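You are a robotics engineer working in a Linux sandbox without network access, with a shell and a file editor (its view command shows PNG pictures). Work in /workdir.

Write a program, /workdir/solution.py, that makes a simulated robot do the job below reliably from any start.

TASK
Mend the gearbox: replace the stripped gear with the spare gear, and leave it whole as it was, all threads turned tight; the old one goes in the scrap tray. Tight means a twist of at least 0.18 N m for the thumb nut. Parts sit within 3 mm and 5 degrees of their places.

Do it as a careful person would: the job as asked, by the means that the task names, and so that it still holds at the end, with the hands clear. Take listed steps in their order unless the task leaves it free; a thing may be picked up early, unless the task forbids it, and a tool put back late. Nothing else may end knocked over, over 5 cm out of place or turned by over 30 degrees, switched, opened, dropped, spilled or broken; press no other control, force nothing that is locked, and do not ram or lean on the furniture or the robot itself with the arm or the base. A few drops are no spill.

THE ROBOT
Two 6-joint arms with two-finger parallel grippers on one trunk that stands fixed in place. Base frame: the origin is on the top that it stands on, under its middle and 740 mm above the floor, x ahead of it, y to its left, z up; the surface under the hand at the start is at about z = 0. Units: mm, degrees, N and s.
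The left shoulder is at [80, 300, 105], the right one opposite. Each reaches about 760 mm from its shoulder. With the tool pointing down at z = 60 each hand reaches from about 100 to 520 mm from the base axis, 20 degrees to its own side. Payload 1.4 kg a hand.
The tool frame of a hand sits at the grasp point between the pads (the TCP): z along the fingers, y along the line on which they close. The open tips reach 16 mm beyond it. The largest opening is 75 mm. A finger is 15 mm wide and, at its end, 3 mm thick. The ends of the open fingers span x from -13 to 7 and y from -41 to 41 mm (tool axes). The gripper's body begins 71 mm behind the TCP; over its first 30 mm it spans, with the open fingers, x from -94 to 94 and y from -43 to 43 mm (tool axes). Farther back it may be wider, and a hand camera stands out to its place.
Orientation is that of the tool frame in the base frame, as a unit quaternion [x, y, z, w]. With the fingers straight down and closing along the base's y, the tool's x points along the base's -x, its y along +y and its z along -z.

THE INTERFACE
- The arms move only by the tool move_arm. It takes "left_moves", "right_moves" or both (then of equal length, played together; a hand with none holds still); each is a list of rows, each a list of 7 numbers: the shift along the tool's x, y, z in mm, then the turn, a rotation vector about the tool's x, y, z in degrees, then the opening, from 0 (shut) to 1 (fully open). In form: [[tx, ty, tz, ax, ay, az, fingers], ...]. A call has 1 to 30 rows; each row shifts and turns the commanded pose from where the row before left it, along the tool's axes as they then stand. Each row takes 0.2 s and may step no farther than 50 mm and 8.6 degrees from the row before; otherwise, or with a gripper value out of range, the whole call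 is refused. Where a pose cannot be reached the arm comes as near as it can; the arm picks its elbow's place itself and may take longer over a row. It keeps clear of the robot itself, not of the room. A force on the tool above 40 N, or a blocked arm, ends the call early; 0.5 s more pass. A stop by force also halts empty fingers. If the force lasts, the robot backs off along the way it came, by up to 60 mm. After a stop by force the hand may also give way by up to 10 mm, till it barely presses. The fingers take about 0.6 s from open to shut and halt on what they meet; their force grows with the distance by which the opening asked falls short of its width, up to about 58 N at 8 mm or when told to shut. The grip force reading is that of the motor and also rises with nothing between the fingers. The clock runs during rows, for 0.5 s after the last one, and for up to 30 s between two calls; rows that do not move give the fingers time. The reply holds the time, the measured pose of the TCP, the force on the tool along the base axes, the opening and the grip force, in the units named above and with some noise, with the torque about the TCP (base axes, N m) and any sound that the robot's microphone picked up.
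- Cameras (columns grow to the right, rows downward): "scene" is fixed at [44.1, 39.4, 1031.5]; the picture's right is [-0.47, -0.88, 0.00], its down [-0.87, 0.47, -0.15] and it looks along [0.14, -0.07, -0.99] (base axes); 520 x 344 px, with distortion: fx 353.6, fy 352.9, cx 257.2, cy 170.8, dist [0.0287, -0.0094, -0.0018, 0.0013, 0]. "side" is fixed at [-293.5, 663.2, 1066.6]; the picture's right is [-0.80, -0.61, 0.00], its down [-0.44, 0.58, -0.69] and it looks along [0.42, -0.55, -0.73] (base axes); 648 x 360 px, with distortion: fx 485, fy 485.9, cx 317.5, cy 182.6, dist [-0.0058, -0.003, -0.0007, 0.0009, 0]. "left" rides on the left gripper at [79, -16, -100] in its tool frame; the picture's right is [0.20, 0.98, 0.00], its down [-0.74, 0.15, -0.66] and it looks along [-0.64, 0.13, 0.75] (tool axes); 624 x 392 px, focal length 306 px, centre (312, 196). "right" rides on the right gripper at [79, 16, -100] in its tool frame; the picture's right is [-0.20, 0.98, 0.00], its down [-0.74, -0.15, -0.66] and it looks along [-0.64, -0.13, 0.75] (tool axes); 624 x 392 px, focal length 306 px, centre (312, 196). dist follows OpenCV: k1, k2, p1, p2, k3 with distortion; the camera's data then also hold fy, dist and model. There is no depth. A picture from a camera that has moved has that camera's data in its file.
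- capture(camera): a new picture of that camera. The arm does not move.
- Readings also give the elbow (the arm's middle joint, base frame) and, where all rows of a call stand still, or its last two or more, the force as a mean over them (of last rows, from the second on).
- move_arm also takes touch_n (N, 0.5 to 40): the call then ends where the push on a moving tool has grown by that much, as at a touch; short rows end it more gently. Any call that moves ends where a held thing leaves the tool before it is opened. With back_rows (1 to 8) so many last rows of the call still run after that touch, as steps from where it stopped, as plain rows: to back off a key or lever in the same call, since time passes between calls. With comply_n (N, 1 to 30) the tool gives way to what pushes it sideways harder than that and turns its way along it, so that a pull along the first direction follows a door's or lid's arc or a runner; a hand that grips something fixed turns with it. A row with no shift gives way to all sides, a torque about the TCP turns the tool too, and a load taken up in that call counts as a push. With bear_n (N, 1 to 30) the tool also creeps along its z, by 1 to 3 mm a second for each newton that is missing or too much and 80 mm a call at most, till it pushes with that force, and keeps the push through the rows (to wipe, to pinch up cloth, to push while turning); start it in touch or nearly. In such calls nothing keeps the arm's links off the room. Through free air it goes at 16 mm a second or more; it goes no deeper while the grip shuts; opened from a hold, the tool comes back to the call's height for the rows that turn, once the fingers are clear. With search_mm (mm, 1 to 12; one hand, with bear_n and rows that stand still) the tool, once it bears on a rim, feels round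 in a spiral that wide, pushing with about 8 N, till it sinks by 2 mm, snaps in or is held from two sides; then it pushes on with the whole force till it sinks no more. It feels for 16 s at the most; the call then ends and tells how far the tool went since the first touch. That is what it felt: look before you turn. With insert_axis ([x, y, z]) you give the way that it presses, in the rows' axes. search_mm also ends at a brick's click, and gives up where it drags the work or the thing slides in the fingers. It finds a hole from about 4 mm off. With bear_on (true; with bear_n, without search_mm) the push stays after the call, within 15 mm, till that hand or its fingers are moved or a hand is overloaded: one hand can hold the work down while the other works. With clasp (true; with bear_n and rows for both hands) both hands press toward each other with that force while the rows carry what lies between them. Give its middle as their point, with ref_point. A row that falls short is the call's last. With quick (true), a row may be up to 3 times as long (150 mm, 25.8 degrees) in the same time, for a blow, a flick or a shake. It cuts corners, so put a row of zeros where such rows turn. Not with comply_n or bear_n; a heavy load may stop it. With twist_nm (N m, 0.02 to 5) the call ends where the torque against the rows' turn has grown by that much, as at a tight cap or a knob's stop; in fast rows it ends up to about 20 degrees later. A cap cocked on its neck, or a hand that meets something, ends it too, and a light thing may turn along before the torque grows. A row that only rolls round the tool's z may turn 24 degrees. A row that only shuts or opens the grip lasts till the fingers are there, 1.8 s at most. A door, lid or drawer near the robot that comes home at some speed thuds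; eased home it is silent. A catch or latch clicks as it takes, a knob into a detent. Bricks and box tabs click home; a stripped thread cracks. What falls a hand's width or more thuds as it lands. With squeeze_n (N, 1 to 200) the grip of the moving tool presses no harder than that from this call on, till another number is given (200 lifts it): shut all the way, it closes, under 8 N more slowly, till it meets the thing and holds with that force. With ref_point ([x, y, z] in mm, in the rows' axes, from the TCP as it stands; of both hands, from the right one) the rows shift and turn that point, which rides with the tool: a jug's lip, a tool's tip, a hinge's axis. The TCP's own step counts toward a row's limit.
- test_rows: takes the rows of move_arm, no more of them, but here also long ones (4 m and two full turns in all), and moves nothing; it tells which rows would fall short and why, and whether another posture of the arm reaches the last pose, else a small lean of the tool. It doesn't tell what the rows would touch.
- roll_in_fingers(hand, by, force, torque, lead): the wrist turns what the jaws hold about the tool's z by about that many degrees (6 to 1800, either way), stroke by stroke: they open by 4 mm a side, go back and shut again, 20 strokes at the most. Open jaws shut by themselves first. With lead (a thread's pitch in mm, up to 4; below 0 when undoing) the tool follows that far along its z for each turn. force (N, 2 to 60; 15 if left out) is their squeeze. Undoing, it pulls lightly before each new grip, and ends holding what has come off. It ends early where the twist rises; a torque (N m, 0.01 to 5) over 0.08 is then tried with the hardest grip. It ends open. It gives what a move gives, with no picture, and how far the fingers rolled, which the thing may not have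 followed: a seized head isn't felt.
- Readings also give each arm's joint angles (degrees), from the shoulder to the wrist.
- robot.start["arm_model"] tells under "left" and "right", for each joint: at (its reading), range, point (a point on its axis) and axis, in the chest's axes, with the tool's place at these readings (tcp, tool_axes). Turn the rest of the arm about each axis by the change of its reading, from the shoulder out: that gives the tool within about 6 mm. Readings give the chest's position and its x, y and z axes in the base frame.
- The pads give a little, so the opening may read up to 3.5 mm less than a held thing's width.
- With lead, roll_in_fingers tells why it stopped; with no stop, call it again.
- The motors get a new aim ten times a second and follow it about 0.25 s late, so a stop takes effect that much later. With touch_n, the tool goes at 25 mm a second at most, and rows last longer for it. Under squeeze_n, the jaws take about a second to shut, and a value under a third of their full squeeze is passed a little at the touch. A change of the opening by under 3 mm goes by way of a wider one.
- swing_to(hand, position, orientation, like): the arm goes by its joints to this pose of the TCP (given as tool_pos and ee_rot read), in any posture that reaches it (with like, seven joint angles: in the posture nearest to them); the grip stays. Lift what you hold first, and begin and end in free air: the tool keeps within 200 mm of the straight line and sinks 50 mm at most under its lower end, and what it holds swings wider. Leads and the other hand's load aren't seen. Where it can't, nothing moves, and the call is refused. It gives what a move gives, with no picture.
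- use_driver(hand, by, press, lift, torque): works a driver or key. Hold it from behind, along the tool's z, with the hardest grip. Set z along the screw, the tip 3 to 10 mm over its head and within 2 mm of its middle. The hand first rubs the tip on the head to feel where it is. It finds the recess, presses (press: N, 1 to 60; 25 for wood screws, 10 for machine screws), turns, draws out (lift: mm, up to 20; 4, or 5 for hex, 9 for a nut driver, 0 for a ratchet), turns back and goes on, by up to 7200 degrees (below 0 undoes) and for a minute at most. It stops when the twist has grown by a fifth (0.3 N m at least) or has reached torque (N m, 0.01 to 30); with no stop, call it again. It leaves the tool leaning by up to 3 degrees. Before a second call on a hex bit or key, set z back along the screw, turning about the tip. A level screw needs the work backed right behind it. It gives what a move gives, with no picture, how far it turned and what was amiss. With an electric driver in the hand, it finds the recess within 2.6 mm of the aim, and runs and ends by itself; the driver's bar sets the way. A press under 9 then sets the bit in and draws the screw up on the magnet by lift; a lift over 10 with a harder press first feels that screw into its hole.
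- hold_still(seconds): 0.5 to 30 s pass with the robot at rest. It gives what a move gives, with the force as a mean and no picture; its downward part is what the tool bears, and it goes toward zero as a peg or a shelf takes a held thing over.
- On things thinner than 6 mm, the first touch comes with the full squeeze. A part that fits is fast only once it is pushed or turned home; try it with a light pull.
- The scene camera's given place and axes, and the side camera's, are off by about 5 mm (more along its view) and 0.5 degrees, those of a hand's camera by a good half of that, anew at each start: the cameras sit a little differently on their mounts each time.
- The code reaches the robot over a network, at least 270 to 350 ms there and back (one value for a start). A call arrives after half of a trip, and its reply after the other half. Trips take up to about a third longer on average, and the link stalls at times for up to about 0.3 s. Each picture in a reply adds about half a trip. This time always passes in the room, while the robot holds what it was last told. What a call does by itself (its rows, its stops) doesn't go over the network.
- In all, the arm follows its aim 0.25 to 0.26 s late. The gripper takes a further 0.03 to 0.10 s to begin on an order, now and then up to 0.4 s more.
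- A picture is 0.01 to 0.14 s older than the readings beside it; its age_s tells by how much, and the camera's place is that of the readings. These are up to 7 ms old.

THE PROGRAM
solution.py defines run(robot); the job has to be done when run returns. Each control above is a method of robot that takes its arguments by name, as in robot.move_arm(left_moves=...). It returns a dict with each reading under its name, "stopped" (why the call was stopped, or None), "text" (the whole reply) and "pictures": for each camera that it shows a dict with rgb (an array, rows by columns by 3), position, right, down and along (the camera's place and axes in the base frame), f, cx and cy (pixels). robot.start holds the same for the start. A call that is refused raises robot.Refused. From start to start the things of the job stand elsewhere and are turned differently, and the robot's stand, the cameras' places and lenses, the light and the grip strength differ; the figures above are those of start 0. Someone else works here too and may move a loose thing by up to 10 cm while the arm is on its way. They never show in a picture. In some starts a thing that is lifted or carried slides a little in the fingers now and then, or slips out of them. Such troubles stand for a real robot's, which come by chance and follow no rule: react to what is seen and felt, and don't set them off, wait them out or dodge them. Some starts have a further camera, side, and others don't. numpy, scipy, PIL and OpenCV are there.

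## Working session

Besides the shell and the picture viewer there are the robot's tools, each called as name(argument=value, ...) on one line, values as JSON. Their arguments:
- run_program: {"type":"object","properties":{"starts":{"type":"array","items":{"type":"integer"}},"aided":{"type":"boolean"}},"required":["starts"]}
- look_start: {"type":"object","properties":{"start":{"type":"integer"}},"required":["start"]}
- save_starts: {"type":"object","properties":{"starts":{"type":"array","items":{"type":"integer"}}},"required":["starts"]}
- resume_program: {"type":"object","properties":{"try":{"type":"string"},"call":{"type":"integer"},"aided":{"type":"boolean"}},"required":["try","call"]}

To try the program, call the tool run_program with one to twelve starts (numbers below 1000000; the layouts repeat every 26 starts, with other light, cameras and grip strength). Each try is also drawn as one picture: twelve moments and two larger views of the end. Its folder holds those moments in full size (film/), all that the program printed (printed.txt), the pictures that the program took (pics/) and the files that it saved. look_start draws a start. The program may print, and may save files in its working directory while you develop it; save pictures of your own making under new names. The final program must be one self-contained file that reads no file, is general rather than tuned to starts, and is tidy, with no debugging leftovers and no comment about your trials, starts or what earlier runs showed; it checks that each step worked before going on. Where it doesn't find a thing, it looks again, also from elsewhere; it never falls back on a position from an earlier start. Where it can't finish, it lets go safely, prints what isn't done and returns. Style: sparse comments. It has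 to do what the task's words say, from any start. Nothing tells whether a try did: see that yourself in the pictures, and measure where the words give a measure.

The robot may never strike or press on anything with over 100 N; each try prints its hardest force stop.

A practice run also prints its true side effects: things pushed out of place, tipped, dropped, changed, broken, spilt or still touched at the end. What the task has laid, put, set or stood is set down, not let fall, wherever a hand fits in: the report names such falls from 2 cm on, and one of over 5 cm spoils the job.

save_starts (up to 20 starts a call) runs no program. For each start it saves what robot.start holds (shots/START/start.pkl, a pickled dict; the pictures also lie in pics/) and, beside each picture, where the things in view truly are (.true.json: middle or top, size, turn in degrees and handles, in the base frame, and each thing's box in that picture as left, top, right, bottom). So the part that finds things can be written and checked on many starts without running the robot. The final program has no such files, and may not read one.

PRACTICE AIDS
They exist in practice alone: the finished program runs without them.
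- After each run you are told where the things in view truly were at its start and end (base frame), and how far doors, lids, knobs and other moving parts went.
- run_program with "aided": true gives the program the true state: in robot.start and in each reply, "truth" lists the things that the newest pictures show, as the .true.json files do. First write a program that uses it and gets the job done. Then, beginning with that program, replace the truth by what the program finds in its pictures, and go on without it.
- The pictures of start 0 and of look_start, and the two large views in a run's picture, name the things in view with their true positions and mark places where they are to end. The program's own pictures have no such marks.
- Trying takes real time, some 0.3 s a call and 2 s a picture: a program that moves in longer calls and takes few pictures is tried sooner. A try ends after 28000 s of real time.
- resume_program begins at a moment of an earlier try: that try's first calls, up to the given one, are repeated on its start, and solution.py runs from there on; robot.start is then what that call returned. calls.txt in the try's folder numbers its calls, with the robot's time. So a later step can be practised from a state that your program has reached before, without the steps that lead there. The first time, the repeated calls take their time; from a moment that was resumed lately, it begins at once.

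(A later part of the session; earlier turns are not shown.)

run_program(starts=[0,1,3,4,7,8,12,19,20,22,23,25], aided=true)

```text
start 0: the program ran to its end; ended at 995 s after 580 calls; force stops 0; side effects: none; picture: runs/015_start0/film.png
truly, at the start (base frame, mm): output gear middle [280.0, -164.0, 66.0], turned -90.0 degrees; spare gear middle [268.0, -291.0, 14.0], turned 103.0 degrees; bearing plate middle [280.0, -137.0, 87.0], turned -90.0 degrees; thumb nut middle [280.0, -65.0, 92.0], turned -90.0 degrees; thumb nut middle [280.0, -209.0, 92.0], turned -90.0 degrees; stripped gear middle [280.0, -126.0, 66.0], turned -90.0 degrees; scrap top [145.0, 133.0, 4.0], turned -123.0 degrees; gearbox leaflet middle [520.0, -37.0, 133.0], turned -83.0 degrees; scrap tray middle [145.0, 133.0, 14.0], turned -123.0 degrees; box of circlips middle [650.0, -488.0, 37.0], turned -92.0 degrees; cross screwdriver middle [390.0, 699.0, 101.0], turned -90.0 degrees; box of motor brushes middle [658.0, -623.0, 37.0], turned -87.0 degrees
truly, at the end (base frame, mm): output gear middle [280.0, -164.0, 66.0], turned -90.0 degrees; spare gear middle [280.0, -126.0, 66.0], turned 137.0 degrees; bearing plate middle [280.0, -137.0, 87.0], turned -90.0 degrees; thumb nut middle [280.0, -65.0, 91.0], turned 160.0 degrees; thumb nut middle [280.0, -209.0, 91.0], turned -12.0 degrees; stripped gear middle [145.0, 134.0, 18.0], turned -15.0 degrees; scrap top [145.0, 133.0, 4.0], turned -123.0 degrees; scrap tray middle [145.0, 133.0, 14.0], turned -123.0 degrees; cross screwdriver middle [390.0, 699.0, 101.0], turned -90.0 degrees; tool block middle [390.0, 740.0, 35.0], turned -90.0 degrees
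[322 535s]   !! ['stopped in row 8 (right hand): the held thing left the tool; the commanded pose is now the measured one']
[322 535s] the thumb nut slipped out of the fingers; trying again
[349 578s]   !! ['stopped in row 8 (right hand): the held thing left the tool; the commanded pose is now the measured one']
[349 578s] the thumb nut slipped out of the fingers; trying again
[373 617s]   !! ['stopped in row 8 (right hand): the held thing left the tool; the commanded pose is now the measured one']
[373 617s] the thumb nut slipped out of the fingers; trying again
[397 657s]   !! ['stopped in row 6 (right hand): the held thing left the tool; the commanded pose is now the measured one']
[397 657s] the thumb nut slipped out of the fingers; trying again
[472 804s]   !! ['stopped in row 3 (right hand): the torque grew by the amount asked; the commanded pose is now the measured one']
[570 972s]   !! ['stopped in row 2 (right hand): the torque grew by the amount asked; the commanded pose is now the measured one']
[580 995s] end

start 1: the program ran to its end; ended at 681 s after 382 calls; force stops 0; side effects: none; picture: runs/015_start1/film.png
truly, at the start (base frame, mm): motor pinion middle [299.0, -115.0, 61.0], turned -45.0 degrees; output gear middle [349.0, -166.0, 66.0], turned -45.0 degrees; spare gear middle [352.0, -379.0, 14.0], turned -124.0 degrees; bearing plate middle [330.0, -146.0, 87.0], turned -45.0 degrees; thumb nut middle [279.0, -95.0, 92.0], turned -45.0 degrees; thumb nut middle [381.0, -197.0, 92.0], turned -45.0 degrees; stripped gear middle [323.0, -139.0, 66.0], turned -45.0 degrees; scrap top [161.0, -19.0, 4.0], turned -104.0 degrees; gearbox leaflet middle [485.0, 14.0, 133.0], turned -48.0 degrees; scrap tray middle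 [161.0, -19.0, 14.0], turned -104.0 degrees
truly, at the end (base frame, mm): motor pinion middle [299.0, -115.0, 61.0], turned -38.0 degrees; output gear middle [349.0, -166.0, 66.0], turned -44.0 degrees; spare gear middle [323.0, -139.0, 66.0], turned -46.0 degrees; bearing plate middle [330.0, -146.0, 87.0], turned -45.0 degrees; thumb nut middle [294.0, -325.0, 7.0], turned -173.0 degrees; thumb nut middle [381.0, -197.0, 97.0], turned -112.0 degrees; stripped gear middle [163.0, -19.0, 18.0], turned -23.0 degrees; scrap top [161.0, -19.0, 4.0], turned -104.0 degrees; scrap tray middle [161.0, -19.0, 14.0], turned -104.0 degrees
[340 594s]   !! ['stopped in row 6 (right hand): the held thing left the tool; the commanded pose is now the measured one']
[340 594s] the thumb nut slipped out of the fingers; trying again
[349 614s]   !! ['stopped in row 7 (right hand): the held thing left the tool; the commanded pose is now the measured one']
[349 614s] the thumb nut slipped out of the fingers; trying again
[359 633s]   !! ['stopped in row 8 (right hand): the held thing left the tool; the commanded pose is now the measured one']
[359 633s] the thumb nut slipped out of the fingers; trying again
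[369 652s]   !! ['stopped in row 9 (right hand): the held thing left the tool; the commanded pose is now the measured one']
[369 652s] the thumb nut slipped out of the fingers; trying again
[380 672s]   !! ['stopped in row 7 (right hand): the held thing left the tool; the commanded pose is now the measured one']
[380 672s] the thumb nut slipped out of the fingers; giving up
[380 672s] Stopped: the thumb nut could not be handled. Not done: tighten a thumb nut, tighten a thumb nut.
[382 680s] end

start 3: the program ran to its end; ended at 873 s after 509 calls; force stops 0; side effects: none; picture: runs/015_start3/film.png
truly, at the start (base frame, mm): motor pinion middle [380.0, 196.0, 61.0], turned -135.0 degrees; output gear middle [329.0, 146.0, 66.0], turned -135.0 degrees; spare gear middle [257.0, 362.0, 14.0], turned 164.0 degrees; bearing plate middle [349.0, 165.0, 87.0], turned -135.0 degrees; thumb nut middle [400.0, 216.0, 92.0], turned -135.0 degrees; thumb nut middle [298.0, 114.0, 92.0], turned -135.0 degrees; stripped gear middle [356.0, 172.0, 66.0], turned -135.0 degrees; scrap top [487.0, 332.0, 4.0], turned 121.0 degrees; scrap tray middle [487.0, 332.0, 14.0], turned 121.0 degrees; box of circlips middle [362.0, -345.0, 37.0], turned -137.0 degrees; box of motor brushes middle [273.0, -446.0, 37.0], turned -132.0 degrees; gearbox leaflet middle [621.0, 69.0, 133.0], turned -121.0 degrees
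truly, at the end (base frame, mm): motor pinion middle [380.0, 196.0, 61.0], turned -136.0 degrees; output gear middle [329.0, 146.0, 66.0], turned -135.0 degrees; spare gear middle [356.0, 172.0, 66.0], turned 120.0 degrees; bearing plate middle [348.0, 165.0, 87.0], turned -135.0 degrees; thumb nut middle [400.0, 216.0, 97.0], turned 83.0 degrees; thumb nut middle [298.0, 114.0, 91.0], turned 100.0 degrees; stripped gear middle [488.0, 333.0, 18.0], turned -90.0 degrees; scrap top [487.0, 332.0, 4.0], turned 121.0 degrees; box of motor brushes middle [273.0, -446.0, 37.0], turned -132.0 degrees; box of circlips middle [362.0, -345.0, 37.0], turned -137.0 degrees; scrap tray middle [487.0, 332.0, 14.0], turned 121.0 degrees
[368 644s]   !! ['stopped in row 3 (left hand): the torque grew by the amount asked; the commanded pose is now the measured one']
[406 695s]   !! ['stopped in row 8 (left hand): the held thing left the tool; the commanded pose is now the measured one']
[406 695s] the thumb nut slipped out of the fingers; trying again
[431 737s]   !! ['stopped in row 8 (left hand): the held thing left the tool; the commanded pose is now the measured one']
[431 737s] the thumb nut slipped out of the fingers; trying again
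[460 784s]   !! ['stopped in row 8 (left hand): the held thing left the tool; the commanded pose is now the measured one']
[460 784s] the thumb nut slipped out of the fingers; trying again
[484 825s]   !! ['stopped in row 8 (left hand): the held thing left the tool; the commanded pose is now the measured one']
[484 825s] the thumb nut slipped out of the fingers; trying again
[507 865s]   !! ['stopped in row 7 (left hand): the held thing left the tool; the commanded pose is now the measured one']
[507 865s] the thumb nut slipped out of the fingers; giving up
[507 865s] Stopped: the thumb nut could not be handled. Not done: tighten a thumb nut.
[509 873s] end

start 4: the program ran to its end; ended at 748 s after 427 calls; force stops 0; side effects: sd old was dropped, not set down; picture: runs/015_start4/film.png
truly, at the start (base frame, mm): motor pinion middle [230.0, -93.0, 61.0], turned -90.0 degrees; output gear middle [230.0, -164.0, 66.0], turned -90.0 degrees; spare gear middle [311.0, -361.0, 14.0], turned -127.0 degrees; bearing plate middle [230.0, -137.0, 87.0], turned -90.0 degrees; thumb nut middle [230.0, -65.0, 92.0], turned -90.0 degrees; thumb nut middle [230.0, -209.0, 92.0], turned -90.0 degrees; stripped gear middle [230.0, -126.0, 66.0], turned -90.0 degrees; scrap top [103.0, 126.0, 4.0], turned -63.0 degrees; box of circlips middle [600.0, -488.0, 37.0], turned -92.0 degrees; gearbox leaflet middle [537.0, -24.0, 133.0], turned -86.0 degrees; scrap tray middle [103.0, 126.0, 14.0], turned -63.0 degrees; box of motor brushes middle [608.0, -623.0, 37.0], turned -87.0 degrees; cross screwdriver middle [340.0, 699.0, 101.0], turned -90.0 degrees
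truly, at the end (base frame, mm): output gear middle [230.0, -164.0, 66.0], turned -90.0 degrees; spare gear middle [230.0, -126.0, 66.0], turned -110.0 degrees; bearing plate middle [230.0, -137.0, 87.0], turned -90.0 degrees; thumb nut middle [382.0, -316.0, 7.0], turned 136.0 degrees; thumb nut middle [230.0, -209.0, 97.0], turned -155.0 degrees; stripped gear middle [121.0, 116.0, 18.0], turned -14.0 degrees; scrap top [103.0, 126.0, 4.0], turned -63.0 degrees; scrap tray middle [103.0, 126.0, 14.0], turned -63.0 degrees; cross screwdriver middle [340.0, 699.0, 101.0], turned -90.0 degrees; tool block middle [340.0, 740.0, 35.0], turned -90.0 degrees; electric cross screwdriver middle [339.0, 782.0, 159.0], turned -90.0 degrees
42 458s]   !! ["right hand out of reach, approached as far as the arm can: row 1 (row 1: the arm would meet the robot's body; short by 25.0 mm and 1
[244 460s]   !! ["right hand out of reach, approached as far as the arm can: row 1 (row 1: the arm would meet the robot's body; short by 29.0 mm and 2
[245 461s]   !! ["right hand out of reach, approached as far as the arm can: row 1 (row 1: the arm would meet the robot's body; short by 16.0 mm and 1
[247 464s]   !! ['right hand out of reach, approached as far as the arm can: row 10 (row 10: joint 4 at its end (1 is at the shoulder); short by 14.0 
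[250 473s]   !! ['right hand out of reach, approached as far as the arm can: row 12 (row 12: joint 4 at its end (1 is at the shoulder); short by 22.0 
[251 473s] the spare gear is no longer where it was seen; trying again
[253 476s]   !! ['right hand out of reach, approached as far as the arm can: row 1 (row 1: joint 4 at its end (1 is at the shoulder); short by 8.0 mm 
[254 477s]   !! ['right hand out of reach, approached as far as the arm can: row 2 (row 2: joint 4 at its end (1 is at the shoulder); short by 13.0 mm
[300 540s]   !! ["right hand out of reach, approached as far as the arm can: row 1 (row 1: the arm can't take that pose from this posture; short by 0.
[339 598s]   !! ["right hand out of reach, approached as far as the arm can: row 1 (row 1: the arm can't take that pose from this posture; short by 0.
[372 643s]   !! ['stopped in row 9 (right hand): the held thing left the tool; the commanded pose is now the measured one']
[372 643s] the thumb nut slipped out of the fingers; trying again
[381 663s]   !! ['stopped in row 12 (right hand): the held thing left the tool; the commanded pose is now the measured one']
[381 663s] the thumb nut slipped out of the fingers; trying again
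[406 706s]   !! ['stopped in row 9 (right hand): the held thing left the tool; the commanded pose is now the measured one']
[406 706s] the thumb nut slipped out of the fingers; trying again
[415 724s]   !! ['stopped in row 7 (right hand): the held thing left the tool; the commanded pose is now the measured one']
[415 724s] the thumb nut slipped out of the fingers; trying again
[425 740s]   !! ['stopped in row 10 (right hand): the held thing left the tool; the commanded pose is now the measured one']
[425 740s] the thumb nut slipped out of the fingers; giving up
[425 740s] Stopped: the thumb nut could not be handled. Not done: tighten a thumb nut, tighten a thumb nut.
[427 748s] end

start 7: the program ran to its end; ended at 730 s after 423 calls; force stops 0; side effects: none; picture: runs/015_start7/film.png
truly, at the start (base frame, mm): motor pinion middle [280.0, -43.0, 61.0], turned -90.0 degrees; output gear middle [280.0, -114.0, 66.0], turned -90.0 degrees; spare gear middle [174.0, -381.0, 14.0], turned -156.0 degrees; bearing plate middle [280.0, -87.0, 87.0], turned -90.0 degrees; thumb nut middle [280.0, -15.0, 92.0], turned -90.0 degrees; thumb nut middle [280.0, -159.0, 92.0], turned -90.0 degrees; stripped gear middle [280.0, -76.0, 66.0], turned -90.0 degrees; scrap top [197.0, 184.0, 4.0], turned -63.0 degrees; scrap tray middle [197.0, 184.0, 14.0], turned -63.0 degrees; gearbox leaflet middle [585.0, -80.0, 133.0], turned -84.0 degrees; box of circlips middle [650.0, -438.0, 37.0], turned -92.0 degrees; box of motor brushes middle [658.0, -573.0, 37.0], turned -87.0 degrees
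truly, at the end (base frame, mm): output gear middle [280.0, -114.0, 66.0], turned -94.0 degrees; spare gear middle [280.0, -76.0, 66.0], turned -60.0 degrees; bearing plate middle [280.0, -87.0, 87.0], turned -90.0 degrees; thumb nut middle [129.0, -98.0, 7.0], turned -148.0 degrees; thumb nut middle [9.0, 337.0, 12.0], turned -131.0 degrees; stripped gear middle [198.0, 187.0, 18.0], turned -17.0 degrees; scrap top [197.0, 184.0, 4.0], turned -63.0 degrees; scrap tray middle [197.0, 184.0, 14.0], turned -63.0 degrees
[343 586s]   !! ['stopped in row 10 (right hand): the held thing left the tool; the commanded pose is now the measured one']
[343 586s] the thumb nut slipped out of the fingers; trying again
[371 633s]   !! ['stopped in row 8 (right hand): the held thing left the tool; the commanded pose is now the measured one']
[371 633s] the thumb nut slipped out of the fingers; trying again
[395 674s]   !! ['stopped in row 6 (right hand): the held thing left the tool; the commanded pose is now the measured one']
[395 674s] the thumb nut slipped out of the fingers; trying again
[404 690s]   !! ['stopped in row 7 (right hand): the held thing left the tool; the commanded pose is now the measured one']
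[404 690s] the thumb nut slipped out of the fingers; trying again
[421 719s] no grip on the thumb nut; giving up
[421 719s] Stopped: the thumb nut could not be handled. Not done: tighten a thumb nut, tighten a thumb nut.
[423 729s] end

start 8: the program ran to its end; ended at 766 s after 452 calls; force stops 0; side effects: none; picture: runs/015_start8/film.png
truly, at the start (base frame, mm): motor pinion middle [330.0, -43.0, 61.0], turned -90.0 degrees; output gear middle [330.0, -114.0, 66.0], turned -90.0 degrees; spare gear middle [277.0, -395.0, 14.0], turned -88.0 degrees; bearing plate middle [330.0, -87.0, 87.0], turned -90.0 degrees; thumb nut middle [330.0, -15.0, 92.0], turned -90.0 degrees; thumb nut middle [330.0, -159.0, 92.0], turned -90.0 degrees; stripped gear middle [330.0, -76.0, 66.0], turned -90.0 degrees; scrap top [276.0, 221.0, 4.0], turned -123.0 degrees; scrap tray middle [276.0, 221.0, 14.0], turned -123.0 degrees; gearbox leaflet middle [550.0, 42.0, 133.0], turned -92.0 degrees; box of circlips middle [700.0, -438.0, 37.0], turned -92.0 degrees; box of motor brushes middle [708.0, -573.0, 37.0], turned -87.0 degrees
truly, at the end (base frame, mm): output gear middle [330.0, -114.0, 66.0], turned -90.0 degrees; spare gear middle [330.0, -76.0, 66.0], turned -64.0 degrees; bearing plate middle [330.0, -87.0, 87.0], turned -90.0 degrees; thumb nut middle [164.0, -94.0, 7.0], turned -151.0 degrees; thumb nut middle [330.0, -159.0, 97.0], turned 34.0 degrees; stripped gear middle [281.0, 235.0, 18.0], turned -26.0 degrees; scrap top [276.0, 222.0, 4.0], turned -123.0 degrees; scrap tray middle [276.0, 222.0, 14.0], turned -123.0 degrees
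[267 480s]   !! ['stopped in row 10 (right hand): the held thing left the tool; the commanded pose is now the measured one']
[267 480s] the bearing plate slipped out of the fingers; trying again
[280 499s] the bearing plate is no longer where it was seen; trying again
[352 594s]   !! ['stopped in row 8 (right hand): the held thing left the tool; the commanded pose is now the measured one']
[352 594s] the thumb nut slipped out of the fingers; trying again
[377 635s]   !! ['stopped in row 6 (right hand): the held thing left the tool; the commanded pose is now the measured one']
[377 635s] the thumb nut slipped out of the fingers; trying again
[401 675s]   !! ['stopped in row 8 (right hand): the held thing left the tool; the commanded pose is now the measured one']
[401 675s] the thumb nut slipped out of the fingers; trying again
[425 716s]   !! ['stopped in row 8 (right hand): the held thing left the tool; the commanded pose is now the measured one']
[425 716s] the thumb nut slipped out of the fingers; trying again
[450 757s]   !! ['stopped in row 6 (right hand): the held thing left the tool; the commanded pose is now the measured one']
[450 757s] the thumb nut slipped out of the fingers; giving up
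[450 757s] Stopped: the thumb nut could not be handled. Not done: tighten a thumb nut, tighten a thumb nut.
[452 766s] end

start 12: the program ran to its end; ended at 651 s after 370 calls; force stops 0; side effects: none; picture: runs/015_start12/film.png
truly, at the start (base frame, mm): motor pinion middle [330.0, -43.0, 61.0], turned -90.0 degrees; output gear middle [330.0, -114.0, 66.0], turned -90.0 degrees; spare gear middle [218.0, -222.0, 14.0], turned 74.0 degrees; bearing plate middle [330.0, -87.0, 87.0], turned -90.0 degrees; thumb nut middle [330.0, -15.0, 92.0], turned -90.0 degrees; thumb nut middle [330.0, -159.0, 92.0], turned -90.0 degrees; stripped gear middle [330.0, -76.0, 66.0], turned -90.0 degrees; scrap top [361.0, 195.0, 4.0], turned -75.0 degrees; scrap tray middle [361.0, 195.0, 14.0], turned -75.0 degrees; gearbox leaflet middle [533.0, -133.0, 133.0], turned -82.0 degrees; box of circlips middle [700.0, -438.0, 37.0], turned -92.0 degrees; box of motor brushes middle [708.0, -573.0, 37.0], turned -87.0 degrees
truly, at the end (base frame, mm): motor pinion middle [330.0, -43.0, 61.0], turned -90.0 degrees; output gear middle [330.0, -114.0, 66.0], turned -90.0 degrees; spare gear middle [330.0, -76.0, 66.0], turned 113.0 degrees; bearing plate middle [330.0, -87.0, 87.0], turned -90.0 degrees; thumb nut middle [168.0, -87.0, 7.0], turned -146.0 degrees; thumb nut middle [330.0, -159.0, 97.0], turned -149.0 degrees; stripped gear middle [372.0, 207.0, 18.0], turned -32.0 degrees; scrap top [362.0, 197.0, 4.0], turned -75.0 degrees; scrap tray middle [362.0, 197.0, 14.0], turned -75.0 degrees
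[313 549s]   !! ['stopped in row 8 (right hand): the held thing left the tool; the commanded pose is now the measured one']
[313 549s] the thumb nut slipped out of the fingers; trying again
[339 591s]   !! ['stopped in row 6 (right hand): the held thing left the tool; the commanded pose is now the measured one']
[339 591s] the thumb nut slipped out of the fingers; trying again
[349 609s]   !! ['stopped in row 9 (right hand): the held thing left the tool; the commanded pose is now the measured one']
[349 609s] the thumb nut slipped out of the fingers; trying again
[358 625s]   !! ['stopped in row 8 (right hand): the held thing left the tool; the commanded pose is now the measured one']
[358 625s] the thumb nut slipped out of the fingers; trying again
[368 642s]   !! ['stopped in row 9 (right hand): the held thing left the tool; the commanded pose is now the measured one']
[368 642s] the thumb nut slipped out of the fingers; giving up
[368 642s] Stopped: the thumb nut could not be handled. Not done: tighten a thumb nut, tighten a thumb nut.
[370 650s] end

start 19: the program ran to its end; ended at 675 s after 335 calls; force stops 0; side effects: none; picture: runs/015_start19/film.png
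truly, at the start (base frame, mm): motor pinion middle [330.0, -193.0, 61.0], turned -90.0 degrees; output gear middle [330.0, -264.0, 66.0], turned -90.0 degrees; spare gear middle [414.0, -256.0, 14.0], turned -7.0 degrees; bearing plate middle [330.0, -237.0, 87.0], turned -90.0 degrees; thumb nut middle [330.0, -165.0, 92.0], turned -90.0 degrees; thumb nut middle [330.0, -309.0, 92.0], turned -90.0 degrees; stripped gear middle [330.0, -226.0, 66.0], turned -90.0 degrees; scrap top [177.0, -84.0, 4.0], turned -94.0 degrees; gearbox leaflet middle [562.0, -233.0, 133.0], turned -90.0 degrees; scrap tray middle [177.0, -84.0, 14.0], turned -94.0 degrees; tool block middle [440.0, 640.0, 35.0], turned -90.0 degrees; box of circlips middle [700.0, -588.0, 37.0], turned -92.0 degrees
truly, at the end (base frame, mm): motor pinion middle [330.0, -193.0, 61.0], turned -90.0 degrees; output gear middle [330.0, -264.0, 66.0], turned -90.0 degrees; spare gear middle [430.0, -165.0, 14.0], turned -8.0 degrees; bearing plate middle [361.0, -464.0, 7.0], turned -119.0 degrees; thumb nut middle [284.0, -38.0, 7.0], turned -144.0 degrees; thumb nut middle [270.0, -462.0, 7.0], turned 161.0 degrees; stripped gear middle [177.0, -82.0, 18.0], turned -30.0 degrees; scrap top [177.0, -84.0, 4.0], turned -94.0 degrees; scrap tray middle [177.0, -84.0, 14.0], turned -94.0 degrees; tool block middle [440.0, 640.0, 35.0], turned -90.0 degrees
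[201 398s] the spare gear is no longer where it was seen; trying again
[234 465s] the spare gear was not found; trying again
[267 532s] the spare gear was not found; trying again
[300 599s] the spare gear was not found; trying again
[333 664s] the spare gear was not found; giving up
[333 664s] Stopped: the spare gear could not be handled. Not done: fit the spare gear, put the bearing plate back, tighten a thumb nut, tighten a thum
[335 674s] end

start 20: the program ran to its end; ended at 953 s after 521 calls; force stops 0; side effects: none; picture: runs/015_start20/film.png
truly, at the start (base frame, mm): motor pinion middle [330.0, -43.0, 61.0], turned -90.0 degrees; output gear middle [330.0, -114.0, 66.0], turned -90.0 degrees; spare gear middle [291.0, -277.0, 14.0], turned 115.0 degrees; bearing plate middle [330.0, -87.0, 87.0], turned -90.0 degrees; thumb nut middle [330.0, -15.0, 92.0], turned -90.0 degrees; thumb nut middle [330.0, -159.0, 92.0], turned -90.0 degrees; stripped gear middle [330.0, -76.0, 66.0], turned -90.0 degrees; scrap top [333.0, 186.0, 4.0], turned -102.0 degrees; scrap tray middle [333.0, 186.0, 14.0], turned -102.0 degrees; gearbox leaflet middle [568.0, 38.0, 133.0], turned -95.0 degrees; box of circlips middle [700.0, -438.0, 37.0], turned -92.0 degrees; box of motor brushes middle [708.0, -573.0, 37.0], turned -87.0 degrees
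truly, at the end (base frame, mm): output gear middle [330.0, -114.0, 66.0], turned -90.0 degrees; spare gear middle [330.0, -76.0, 66.0], turned 114.0 degrees; bearing plate middle [330.0, -87.0, 87.0], turned -90.0 degrees; thumb nut middle [330.0, -15.0, 97.0], turned -32.0 degrees; thumb nut middle [330.0, -159.0, 91.0], turned -128.0 degrees; stripped gear middle [336.0, 191.0, 18.0], turned -30.0 degrees; scrap top [333.0, 186.0, 4.0], turned -102.0 degrees; scrap tray middle [333.0, 186.0, 14.0], turned -102.0 degrees
[300 545s]   !! ['stopped in row 9 (right hand): the held thing left the tool; the commanded pose is now the measured one']
[300 545s] the thumb nut slipped out of the fingers; trying again
[328 593s]   !! ['stopped in row 7 (right hand): the held thing left the tool; the commanded pose is now the measured one']
[328 593s] the thumb nut slipped out of the fingers; trying again
[405 755s]   !! ['stopped in row 3 (right hand): the torque grew by the amount asked; the commanded pose is now the measured one']
[447 815s]   !! ['stopped in row 9 (right hand): the held thing left the tool; the commanded pose is now the measured one']
[447 815s] the thumb nut slipped out of the fingers; trying again
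[458 836s]   !! ['stopped in row 9 (right hand): the held thing left the tool; the commanded pose is now the measured one']
[458 836s] the thumb nut slipped out of the fingers; trying again
[467 852s]   !! ['stopped in row 9 (right hand): the held thing left the tool; the commanded pose is now the measured one']
[467 852s] the thumb nut slipped out of the fingers; trying again
[493 896s]   !! ['stopped in row 8 (right hand): the held thing left the tool; the commanded pose is now the measured one']
[493 896s] the thumb nut slipped out of the fingers; trying again
[519 941s]   !! ['stopped in row 9 (right hand): the held thing left the tool; the commanded pose is now the measured one']
[519 941s] the thumb nut slipped out of the fingers; giving up
[519 941s] Stopped: the thumb nut could not be handled. Not done: tighten a thumb nut.
[521 953s] end

start 22: the program ran to its end; ended at 728 s after 420 calls; force stops 0; side effects: none; picture: runs/015_start22/film.png
truly, at the start (base frame, mm): motor pinion middle [380.0, 196.0, 61.0], turned -135.0 degrees; output gear middle [329.0, 146.0, 66.0], turned -135.0 degrees; spare gear middle [40.0, 118.0, 14.0], turned -109.0 degrees; bearing plate middle [349.0, 165.0, 87.0], turned -135.0 degrees; thumb nut middle [400.0, 216.0, 92.0], turned -135.0 degrees; thumb nut middle [298.0, 114.0, 92.0], turned -135.0 degrees; stripped gear middle [356.0, 172.0, 66.0], turned -135.0 degrees; scrap top [484.0, 282.0, 4.0], turned -36.0 degrees; scrap tray middle [484.0, 282.0, 14.0], turned -36.0 degrees; box of circlips middle [362.0, -345.0, 37.0], turned -137.0 degrees; box of motor brushes middle [273.0, -446.0, 37.0], turned -132.0 degrees; gearbox leaflet middle [596.0, 31.0, 133.0], turned -138.0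 degrees
truly, at the end (base frame, mm): motor pinion middle [380.0, 196.0, 61.0], turned -143.0 degrees; output gear middle [329.0, 146.0, 66.0], turned -137.0 degrees; spare gear middle [356.0, 172.0, 66.0], turned -133.0 degrees; bearing plate middle [348.0, 165.0, 87.0], turned -135.0 degrees; thumb nut middle [263.0, 312.0, 7.0], turned 165.0 degrees; thumb nut middle [298.0, 114.0, 98.0], turned -66.0 degrees; stripped gear middle [484.0, 283.0, 18.0], turned -94.0 degrees; scrap top [484.0, 282.0, 4.0], turned -36.0 degrees; box of motor brushes middle [273.0, -446.0, 37.0], turned -132.0 degrees; box of circlips middle [362.0, -345.0, 37.0], turned -137.0 degrees; scrap tray middle [484.0, 282.0, 14.0], turned -36.0 degrees
[349 599s]   !! ['stopped in row 8 (left hand): the held thing left the tool; the commanded pose is now the measured one']
[349 599s] the thumb nut slipped out of the fingers; trying again
[359 620s]   !! ['stopped in row 8 (left hand): the held thing left the tool; the commanded pose is now the measured one']
[359 620s] the thumb nut slipped out of the fingers; trying again
[384 660s]   !! ['stopped in row 8 (left hand): the held thing left the tool; the commanded pose is now the measured one']
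[384 660s] the thumb nut slipped out of the fingers; trying again
[409 702s]   !! ['stopped in row 6 (left hand): the held thing left the tool; the commanded pose is now the measured one']
[409 702s] the thumb nut slipped out of the fingers; trying again
[418 719s]   !! ['stopped in row 7 (left hand): the held thing left the tool; the commanded pose is now the measured one']
[418 719s] the thumb nut slipped out of the fingers; giving up
[418 719s] Stopped: the thumb nut could not be handled. Not done: tighten a thumb nut, tighten a thumb nut.
[420 728s] end

start 23: the program ran to its end; ended at 1032 s after 583 calls; force stops 0; side effects: none; picture: runs/015_start23/film.png
truly, at the start (base frame, mm): output gear middle [280.0, -114.0, 66.0], turned -90.0 degrees; spare gear middle [229.0, -389.0, 14.0], turned -134.0 degrees; bearing plate middle [280.0, -87.0, 87.0], turned -90.0 degrees; thumb nut middle [280.0, -15.0, 92.0], turned -90.0 degrees; thumb nut middle [280.0, -159.0, 92.0], turned -90.0 degrees; stripped gear middle [280.0, -76.0, 66.0], turned -90.0 degrees; scrap top [293.0, 200.0, 4.0], turned -104.0 degrees; scrap tray middle [293.0, 200.0, 14.0], turned -104.0 degrees; box of circlips middle [650.0, -438.0, 37.0], turned -92.0 degrees; gearbox leaflet middle [559.0, 13.0, 133.0], turned -102.0 degrees; box of motor brushes middle [658.0, -573.0, 37.0], turned -87.0 degrees
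truly, at the end (base frame, mm): motor pinion middle [280.0, -43.0, 61.0], turned -83.0 degrees; output gear middle [280.0, -114.0, 66.0], turned -88.0 degrees; spare gear middle [280.0, -76.0, 66.0], turned -67.0 degrees; bearing plate middle [280.0, -87.0, 87.0], turned -90.0 degrees; thumb nut middle [280.0, -15.0, 91.0], turned -123.0 degrees; thumb nut middle [280.0, -159.0, 91.0], turned 168.0 degrees; stripped gear middle [296.0, 207.0, 18.0], turned -26.0 degrees; scrap top [293.0, 201.0, 4.0], turned -104.0 degrees; scrap tray middle [293.0, 201.0, 14.0], turned -104.0 degrees; cross screwdriver middle [390.0, 749.0, 101.0], turned -90.0 degrees
[214 420s] the spare gear is no longer where it was seen; trying again
[365 624s]   !! ['stopped in row 8 (right hand): the held thing left the tool; the commanded pose is now the measured one']
[365 624s] the thumb nut slipped out of the fingers; trying again
[445 784s]   !! ['stopped in row 3 (right hand): the torque grew by the amount asked; the commanded pose is now the measured one']
[492 847s]   !! ['stopped in row 8 (right hand): the held thing left the tool; the commanded pose is now the measured one']
[492 847s] the thumb nut slipped out of the fingers; trying again
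[502 866s]   !! ['stopped in row 8 (right hand): the held thing left the tool; the commanded pose is now the measured one']
[502 866s] the thumb nut slipped out of the fingers; trying again
[573 1010s]   !! ['stopped in row 13 (right hand): the torque grew by the amount asked; the commanded pose is now the measured one']
[583 1032s] end

start 25: the program ran to its end; ended at 848 s after 472 calls; force stops 0; side effects: none; picture: runs/015_start25/film.png
truly, at the start (base frame, mm): motor pinion middle [299.0, -115.0, 61.0], turned -45.0 degrees; output gear middle [349.0, -166.0, 66.0], turned -45.0 degrees; spare gear middle [195.0, -342.0, 14.0], turned -116.0 degrees; bearing plate middle [330.0, -146.0, 87.0], turned -45.0 degrees; thumb nut middle [279.0, -95.0, 92.0], turned -45.0 degrees; thumb nut middle [381.0, -197.0, 92.0], turned -45.0 degrees; stripped gear middle [323.0, -139.0, 66.0], turned -45.0 degrees; scrap top [169.0, -10.0, 4.0], turned -21.0 degrees; gearbox leaflet middle [441.0, 31.0, 133.0], turned -55.0 degrees; scrap tray middle [169.0, -10.0, 14.0], turned -21.0 degrees
truly, at the end (base frame, mm): motor pinion middle [299.0, -115.0, 61.0], turned -47.0 degrees; output gear middle [350.0, -165.0, 66.0], turned -46.0 degrees; spare gear middle [323.0, -139.0, 66.0], turned -91.0 degrees; bearing plate middle [330.0, -146.0, 87.0], turned -45.0 degrees; thumb nut middle [279.0, -95.0, 91.0], turned -144.0 degrees; thumb nut middle [381.0, -197.0, 91.0], turned -143.0 degrees; stripped gear middle [169.0, -6.0, 18.0], turned -20.0 degrees; scrap top [168.0, -10.0, 4.0], turned -21.0 degrees; cross screwdriver middle [-183.0, 522.0, 101.0], turned -45.0 degrees; tool block middle [-212.0, 552.0, 35.0], turned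 -45.0 degrees; track roller middle [-325.0, 502.0, 12.0], turned -45.0 degrees; scrap tray middle [168.0, -10.0, 14.0], turned -21.0 degrees
[358 646s]   !! ['stopped in row 3 (right hand): the torque grew by the amount asked; the commanded pose is now the measured one']
[463 827s]   !! ['stopped in row 3 (right hand): the torque grew by the amount asked; the commanded pose is now the measured one']
[472 848s] end
```

```bash
cd /workdir && awk -F'[][ ]' '$2>=285 && $2<=480' runs/015_start0/trace.txt | grep -v "sight\|settle" | cut -c1-170
```

```text
[289 494s] thread_on 90.8 [0.6, 1.7, -0.2]
[291 497s] push True -35 81.2 [3.3, 1.8, 6.5]
[295 501s] measure bearing plate True 0.95 174 [ 0.07 -0.13 -0.15  0.17 -0.21  0.24] [ 290.98 -125.92   81.55] tilt 0.3 ([280.0, -137.0, 87.0], -90.0, 0)
[295 501s] == install thumb nut
[295 501s] == find thumb nut
[295 501s] roomiest [ 330.86 -372.83] 0
[297 505s] measure thumb nut True 0.99 70 [ 0.58 -0.14  0.45  0.    0.   -0.  ] [ 331.42 -373.86    0.45] tilt 0.0 ([322.0, -373.0, 7.0], 159.0, 0)
[297 505s] roomiest [ 331.42 -373.86] 0
[299 508s] measure thumb nut True 0.97 68 [-0.45 -1.17 -0.88  0.01  0.    0.  ] [ 331.87 -372.68   -0.43] tilt 0.0 ([322.0, -373.0, 7.0], 159.0, 0)
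[303 512s] measure thumb nut True 0.87 59 [-0.   -0.46 -0.39 -0.01  0.    0.  ] [ 331.87 -372.23   -0.82] tilt 0.0 ([322.0, -373.0, 7.0], 159.0, 0)
[306 514s] measure thumb nut True 0.93 65 [-0.06 -0.67  0.31  0.01 -0.01 -0.  ] [ 331.93 -371.56   -0.5 ] tilt 0.0 ([322.0, -373.0, 7.0], 159.0, 0)
[307 516s] close_on thumb nut 24.1 39.8 [ 1.24  0.63 17.04]
[309 518s] measure thumb nut True 0.85 34 [ 0.23  1.15 -0.08 -0.01 -0.04  0.  ] [ 329.6  -371.87   21.85] tilt 0.5 ([320.0, -374.0, 29.0], 159.0, 0)
[311 522s] measure thumb nut True 0.92 34 [0.06 0.1  0.   0.11 0.01 0.  ] [ 291.5  -207.99  109.31] tilt 0.1 ([280.0, -209.0, 116.0], 160.0, 1)
[313 523s] measure thumb nut True 0.92 34 [-0.02  0.02 -0.03  0.09  0.01 -0.  ] [ 290.88 -208.49  106.9 ] tilt 0.2 ([279.0, -209.0, 113.0], 161.0, 1)
[316 526s] measure thumb nut True 0.94 34 [ 0.01 -0.01  0.02  0.11 -0.01 -0.  ] [ 292.17 -208.7   101.81] tilt 0.2 ([281.0, -209.0, 108.0], 161.0, 1)
[321 533s] thread_on 91.4 [-0.1, -1.0, 1.4]
[321 533s] == screw thumb nut
[322 535s]   !! ['stopped in row 8 (right hand): the held thing left the tool; the commanded pose is now the measured one']
[322 535s] the thumb nut slipped out of the fingers; trying again
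[322 535s] == recover thumb nut
[326 542s] measure thumb nut True 0.97 72 [-0.13 -0.13  0.6   0.19 -0.18 -0.  ] [ 291.5  -208.47   91.1 ] tilt 0.3 ([280.0, -209.0, 97.0], 144.0, 0)
[326 542s] == install thumb nut
[330 550s] close_on thumb nut 24.0 40.3 [ 1.52  0.04 17.97]
[331 553s] stroke [-1.61 -2.97  7.34] [0.7, 0.2, -1.7] -0.05 24.0
[334 560s] measure thumb nut True 0.90 35 [-1.95 -0.52 -3.2  -0.02  0.04  0.  ] [ 289.65 -212.2   110.1 ] tilt 1.2 ([279.0, -213.0, 115.0], -141.0, 1)
[336 562s] measure thumb nut True 0.95 38 [ 0.43 -0.08 -0.72 -0.05  0.07  0.  ] [ 292.8  -209.51  106.18] tilt 0.5 ([282.0, -211.0, 112.0], -141.0, 1)
[340 566s] measure thumb nut True 0.93 37 [ 0.07 -0.08 -0.14 -0.07 -0.04  0.  ] [ 291.71 -209.39  100.75] tilt 0.3 ([281.0, -210.0, 106.0], -140.0, 0)
[348 575s] thread_on 91.9 [6.0, 4.0, 4.8]
[348 575s] == screw thumb nut
[349 578s]   !! ['stopped in row 8 (right hand): the held thing left the tool; the commanded pose is now the measured one']
[349 578s] the thumb nut slipped out of the fingers; trying again
[349 578s] == recover thumb nut
[353 585s] measure thumb nut True 0.97 68 [ 0.06  0.09  5.05  0.   -0.06 -0.  ] [ 291.72 -208.66   90.55] tilt 0.1 ([280.0, -209.0, 97.0], -155.0, 0)
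[353 585s] == install thumb nut
[357 592s] close_on thumb nut 24.2 40.6 [ 1.13  0.27 17.47]
[358 596s] stroke [-2.65 -0.33  6.83] [0.7, 0.0, -0.3] 0.03 24.2
[361 603s] measure thumb nut True 0.95 38 [-1.78 -0.78 -2.84  0.03  0.14  0.  ] [ 289.43 -208.6   109.63] tilt 1.0 ([279.0, -210.0, 115.0], -79.0, 0)
[363 605s] measure thumb nut True 0.95 38 [ 0.33 -0.1  -0.53 -0.08  0.05  0.  ] [ 291.7  -209.76  105.58] tilt 0.4 ([281.0, -211.0, 111.0], -79.0, 0)
[365 607s] measure thumb nut True 0.97 38 [ 0.14 -0.06 -0.2  -0.08 -0.02  0.  ] [ 291.7  -209.49  101.31] tilt 0.3 ([280.0, -210.0, 107.0], -79.0, 1)
[372 615s] thread_on 91.7 [-0.8, 0.1, -0.4]
[372 615s] == screw thumb nut
[373 617s]   !! ['stopped in row 8 (right hand): the held thing left the tool; the commanded pose is now the measured one']
[373 617s] the thumb nut slipped out of the fingers; trying again
[373 617s] == recover thumb nut
[377 624s] measure thumb nut True 1.00 70 [-0.05  0.08  5.09  0.05 -0.14 -0.  ] [ 291.71 -208.55   90.59] tilt 0.1 ([280.0, -209.0, 97.0], -106.0, 0)
[377 624s] == install thumb nut
[381 632s] close_on thumb nut 23.7 40.3 [ 1.5  -0.06 17.04]
[382 636s] stroke [-2.19 -0.81  5.72] [-0.4, 0.6, -2.1] -0.02 23.7
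[385 643s] measure thumb nut True 0.90 35 [-2.02 -0.48 -2.93 -0.   -0.14  0.  ] [ 289.73 -209.64  108.51] tilt 0.7 ([279.0, -211.0, 114.0], -30.0, 1)
[388 646s] measure thumb nut True 0.95 37 [ 0.37 -0.05 -0.58 -0.03 -0.1   0.  ] [ 293.15 -209.04  106.71] tilt 0.6 ([282.0, -210.0, 112.0], -30.0, 1)
[390 647s] measure thumb nut True 0.95 37 [ 0.28 -0.05 -0.36 -0.02 -0.16  0.  ] [ 290.96 -208.72  101.16] tilt 0.2 ([280.0, -210.0, 107.0], -30.0, 0)
[396 655s] thread_on 91.2 [-0.2, 0.6, 1.5]
[396 655s] == screw thumb nut
[397 657s]   !! ['stopped in row 6 (right hand): the held thing left the tool; the commanded pose is now the measured one']
[397 657s] the thumb nut slipped out of the fingers; trying again
[397 657s] == recover thumb nut
[401 662s] measure thumb nut True 0.91 64 [-0.07  0.18  5.02  0.01 -0.18 -0.  ] [ 291.81 -208.52   90.52] tilt 0.2 ([280.0, -209.0, 97.0], -48.0, 0)
[401 662s] == install thumb nut
[405 670s] close_on thumb nut 23.9 40.6 [ 0.37  0.05 17.9 ]
[406 674s] stroke [-2.84 -0.13  6.38] [-0.3, -1.2, -1.1] -0.03 23.9
[409 681s] measure thumb nut True 0.85 34 [-1.7  -0.63 -2.78  0.09 -0.04  0.  ] [ 289.48 -208.46  108.08] tilt 0.6 ([279.0, -210.0, 113.0], 27.0, 0)
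[411 683s] measure thumb nut True 0.85 34 [ 0.35 -0.04 -0.54  0.04 -0.04  0.  ] [ 291.74 -208.25  104.6 ] tilt 0.4 ([281.0, -209.0, 110.0], 27.0, 1)
[413 684s] measure thumb nut True 0.87 34 [ 0.18 -0.02 -0.25  0.04 -0.13  0.  ] [ 291.5  -209.18  102.36] tilt 0.1 ([280.0, -210.0, 108.0], 28.0, 1)
[420 693s] thread_on 92.0 [0.4, -0.7, 0.0]
[420 693s] == screw thumb nut
[421 696s] stroke [ 1.91 -1.69 -0.26] [4.4, 2.0, 5.2] -0.4 24.0
[422 699s] stroke [-0.38  2.31 -2.12] [-1.2, 0.4, -0.8] 0.1 23.9
[426 706s] close_on thumb nut 23.7 40.6 [ 1.52 -0.62 16.28]
[427 710s] stroke [-0.52 -0.34 -2.05] [2.2, 1.1, 0.0] 0.09 23.6
[431 717s] close_on thumb nut 24.1 40.7 [ 1.35 -0.71 16.36]
[432 720s] stroke [-0.74 -0.1  -2.01] [-3.2, -0.9, 0.4] 0.12 24.1
[436 727s] close_on thumb nut 24.0 40.1 [ 2.16 -0.74 16.72]
[437 731s] stroke [-0.95 -0.36 -1.73] [3.7, 1.0, 1.0] 0.09 24.0
[441 738s] close_on thumb nut 23.7 40.2 [ 2.37 -0.68 16.93]
[442 742s] stroke [-0.47 -0.96 -1.81] [6.0, 1.9, 1.1] 0.08 23.7
[446 749s] close_on thumb nut 24.0 40.0 [ 1.78 -0.7  17.72]
[447 752s] stroke [-0.94 -1.07 -1.66] [-2.1, -0.1, -3.2] 0.05 24.1
[451 759s] close_on thumb nut 24.0 40.4 [ 1.21 -0.54 16.38]
[452 763s] stroke [-0.41 -0.92 -1.54] [1.4, 1.4, -1.6] 0.11 24.0
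[456 770s] close_on thumb nut 24.0 40.2 [ 2.38 -0.74 17.54]
[457 774s] stroke [-0.89 -0.15 -1.78] [1.1, 0.6, -3.1] 0.09 23.9
[461 781s] close_on thumb nut 23.7 40.3 [ 1.64 -0.86 17.54]
[462 784s] stroke [-0.59 -0.39 -1.78] [5.4, 1.2, 0.3] 0.12 23.6
[466 792s] close_on thumb nut 24.3 40.5 [ 1.62 -0.94 17.98]
[467 795s] stroke [-0.79 -0.94 -2.23] [0.4, 0.2, -4.0] 0.23 24.3
[471 802s] close_on thumb nut 23.9 40.9 [ 2.37 -0.78 16.77]
[472 804s]   !! ['stopped in row 3 (right hand): the torque grew by the amount asked; the commanded pose is now the measured one']
[472 804s] stroke [ 0.68 -0.52  0.37] [1.3, 1.1, 1.1] -0.15 23.9
[475 808s] tighten True 97 94 0.52 85.9
[480 817s] measure thumb nut True 0.97 66 [-0.05 -0.04 -0.58  0.08 -0.19 -0.  ] [ 291.59 -208.55   84.92] tilt 0.2 ([280.0, -209.0, 91.0], -12.0, 0)
[480 817s] == install thumb nut
[480 817s] == find thumb nut
[480 817s] roomiest [140.32 -98.  ] 0
```

```bash
cd /workdir && awk -F'[][ ]' '$2>=285' runs/015_start25/trace.txt | grep -v "sight\|settle" | cut -c1-170
```

```text
[285 506s] measure thumb nut True 0.94 60 [ 0.19 -0.8   0.67 -0.01  0.01 -0.  ] [ 381.41 -355.94    0.46] tilt 0.0 ([388.0, -355.0, 7.0], -148.0, 0)
[288 510s] close_on thumb nut 23.8 40.4 [ 1.56  0.86 16.99]
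[290 512s] measure thumb nut True 0.85 34 [ 0.23  1.69  0.25 -0.09  0.06  0.  ] [ 379.52 -357.08   21.45] tilt 0.6 ([386.0, -357.0, 27.0], -147.0, 1)
[292 516s] measure thumb nut True 0.97 36 [ 0.1   0.01  0.1   0.08  0.05 -0.  ] [ 374.81 -200.04  108.77] tilt 0.3 ([380.0, -199.0, 116.0], -105.0, 0)
[294 518s] measure thumb nut True 0.95 35 [ 0.12 -0.04  0.15  0.11  0.04 -0.  ] [ 374.31 -197.85  105.25] tilt 0.1 ([380.0, -197.0, 112.0], -104.0, 1)
[298 522s] measure thumb nut True 0.97 36 [ 0.04 -0.03  0.07  0.09 -0.01 -0.  ] [ 375.55 -197.09  102.19] tilt 0.1 ([381.0, -196.0, 109.0], -105.0, 0)
[304 530s] thread_on 90.9 [-8.3, -2.1, -3.8]
[304 530s] == screw thumb nut
[305 532s] stroke [ 6.62 -7.61 -0.14] [7.2, 2.4, 3.1] -0.57 23.6
[306 536s] stroke [ 0.53 11.19 -1.45] [4.1, 2.0, 2.6] 0.06 23.5
[310 543s] close_on thumb nut 24.2 41.2 [ 1.72 -0.09 17.02]
[311 546s] stroke [ 0.89  1.34 -1.45] [9.6, 2.1, 4.3] 0.08 24.2
[315 554s] close_on thumb nut 24.4 41.2 [ 1.38 -0.22 16.23]
[316 557s] stroke [ 0.74  1.4  -1.89] [-4.8, -0.5, -0.4] 0.08 24.4
[321 566s] close_on thumb nut 23.6 41.3 [ 1.9  -0.17 16.57]
[322 570s] stroke [ 0.57  1.   -1.14] [-3.1, -0.3, -2.2] 0.09 23.6
[326 577s] close_on thumb nut 24.1 41.2 [ 1.5   0.07 18.24]
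[327 581s] stroke [ 0.73  1.22 -1.61] [-1.6, 0.0, -1.9] 0.11 24.1
[331 588s] close_on thumb nut 24.1 41.3 [ 2.4  -0.4  17.22]
[332 592s] stroke [ 0.64  0.69 -0.87] [5.1, 1.3, 1.9] 0.13 24.1
[336 599s] close_on thumb nut 24.0 41.3 [ 2.36 -0.38 16.37]
[337 603s] stroke [ 0.39  1.04 -1.33] [-2.5, -0.7, -2.3] 0.08 24.0
[341 610s] close_on thumb nut 24.1 41.0 [ 1.13 -0.29 17.15]
[342 614s] stroke [ 0.63 -0.29 -0.82] [6.1, 1.0, 2.8] 0.08 24.0
[347 622s] close_on thumb nut 24.1 40.8 [ 1.77 -0.06 17.73]
[348 626s] stroke [ 0.93  0.76 -1.05] [3.3, 1.2, 0.5] 0.04 24.1
[352 634s] close_on thumb nut 23.8 41.3 [ 1.65 -0.28 17.19]
[353 637s] stroke [ 0.45  1.11 -1.1 ] [-2.7, -1.3, -1.0] 0.3 23.8
[357 644s] close_on thumb nut 23.5 40.4 [ 2.11 -0.11 17.5 ]
[358 646s]   !! ['stopped in row 3 (right hand): the torque grew by the amount asked; the commanded pose is now the measured one']
[358 646s] stroke [0.08 0.58 0.21] [3.8, 2.8, 3.3] -0.37 23.6
[362 651s] tighten True 99 92 0.7 84.8
[367 659s] measure thumb nut True 0.99 68 [ 0.11 -0.02 -0.02  0.06 -0.    0.  ] [ 374.96 -198.2    85.48] tilt 0.1 ([381.0, -197.0, 91.0], -143.0, 0)
[367 659s] == install thumb nut
[367 659s] == find thumb nut
[367 659s] roomiest [ 293.09 -339.49] 0
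[369 663s] measure thumb nut True 0.97 69 [ 1.37 -2.35 -0.48 -0.   -0.    0.  ] [ 294.9  -341.52   -0.73] tilt 0.4 ([302.0, -339.0, 7.0], -175.0, 0)
[369 663s] roomiest [ 294.9  -341.52] 0
[371 665s] measure thumb nut True 0.86 59 [ 1.03  1.24 -0.28 -0.01  0.    0.  ] [ 295.66 -340.1    -1.01] tilt 0.4 ([302.0, -339.0, 7.0], -175.0, 0)
[377 672s] measure thumb nut True 0.86 59 [-0.    0.18  0.47  0.   -0.01 -0.  ] [ 295.62 -339.92   -0.55] tilt 0.4 ([302.0, -339.0, 7.0], -175.0, 0)
[381 676s] measure thumb nut True 0.85 58 [-0.19 -0.55 -0.03  0.   -0.01  0.  ] [ 295.54 -340.5    -0.58] tilt 0.4 ([302.0, -339.0, 7.0], -175.0, 0)
[384 680s] close_on thumb nut 23.6 40.7 [ 1.38  0.09 17.16]
[386 682s] measure thumb nut True 0.87 34 [-0.08 -0.92  0.33  0.03  0.01 -0.  ] [ 296.93 -342.55   22.38] tilt 0.4 ([304.0, -342.0, 30.0], -173.0, 1)
[388 687s] measure thumb nut True 0.92 34 [-0.32  0.09  0.38 -0.17 -0.03 -0.  ] [269.45 -97.68 109.35] tilt 0.2 ([275.0, -98.0, 116.0], -104.0, 1)
[393 692s] measure thumb nut True 0.92 33 [-0.08  0.03  0.12 -0.1   0.12 -0.  ] [273.88 -94.79 105.42] tilt 0.6 ([279.0, -95.0, 112.0], -105.0, 1)
[397 696s] measure thumb nut True 0.92 33 [-0.16  0.08  0.26 -0.2   0.1  -0.  ] [273.71 -97.22 102.07] tilt 0.5 ([279.0, -97.0, 109.0], -105.0, 1)
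[403 704s] thread_on 92.1 [1.8, 0.4, 0.8]
[403 704s] == screw thumb nut
[404 706s] stroke [-4.68  2.78 -1.42] [0.2, 2.6, 2.9] -0.4 23.5
[405 710s] stroke [ 2.26 -4.3  -3.38] [4.8, 1.5, 3.4] 0.06 23.6
[411 720s] close_on thumb nut 23.9 41.3 [ 1.59 -0.29 17.75]
[412 724s] stroke [ 1.   -0.18 -1.45] [6.1, 4.9, 3.8] 0.09 23.9
[418 733s] close_on thumb nut 24.4 40.5 [ 1.31 -0.44 17.9 ]
[419 737s] stroke [ 0.73 -0.48 -1.62] [-1.5, -0.9, -0.3] 0.07 23.9
[424 745s] close_on thumb nut 24.2 40.7 [ 1.29 -0.61 17.68]
[425 749s] stroke [ 1.11 -0.93 -1.14] [4.4, 4.2, 2.9] 0.08 23.8
[430 757s] close_on thumb nut 23.6 41.4 [ 1.9  -0.34 17.37]
[431 761s] stroke [ 0.61 -0.11 -1.43] [3.9, 2.7, 1.9] 0.09 23.6
[436 769s] close_on thumb nut 24.1 40.7 [ 1.43 -0.43 17.65]
[437 772s] stroke [ 0.92 -0.53 -1.7 ] [3.1, 1.1, 1.4] 0.06 24.1
[441 780s] close_on thumb nut 24.3 41.2 [ 1.59 -0.33 16.4 ]
[442 784s] stroke [ 1.06 -0.08 -1.48] [3.3, 3.8, 1.9] 0.06 24.3
[446 791s] close_on thumb nut 24.0 40.8 [ 1.83 -0.28 16.96]
[447 794s] stroke [ 0.34  0.38 -1.38] [5.7, 4.6, 2.7] 0.08 24.0
[451 802s] close_on thumb nut 24.0 40.8 [ 1.64 -0.91 15.92]
[452 806s] stroke [ 0.64 -0.78 -1.51] [3.7, 4.3, 2.7] 0.05 24.0
[457 814s] close_on thumb nut 24.5 41.5 [ 1.57 -0.51 17.6 ]
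[458 818s] stroke [ 1.07 -0.46 -1.33] [4.9, 4.2, 2.6] 0.27 24.4
[462 826s] close_on thumb nut 23.9 41.1 [ 1.99 -0.32 16.75]
[463 827s]   !! ['stopped in row 3 (right hand): the torque grew by the amount asked; the commanded pose is now the measured one']
[463 827s] stroke [-0.19  0.17  0.29] [4.0, 4.3, 1.5] -0.19 24.0
[465 830s] tighten True 99 97 0.41 86.0
[470 838s] measure thumb nut True 0.93 62 [ 0.46  0.2  -0.61 -0.17  0.3   0.  ] [273.94 -96.07  84.89] tilt 0.3 ([279.0, -95.0, 91.0], -144.0, 0)
[472 848s] end
```

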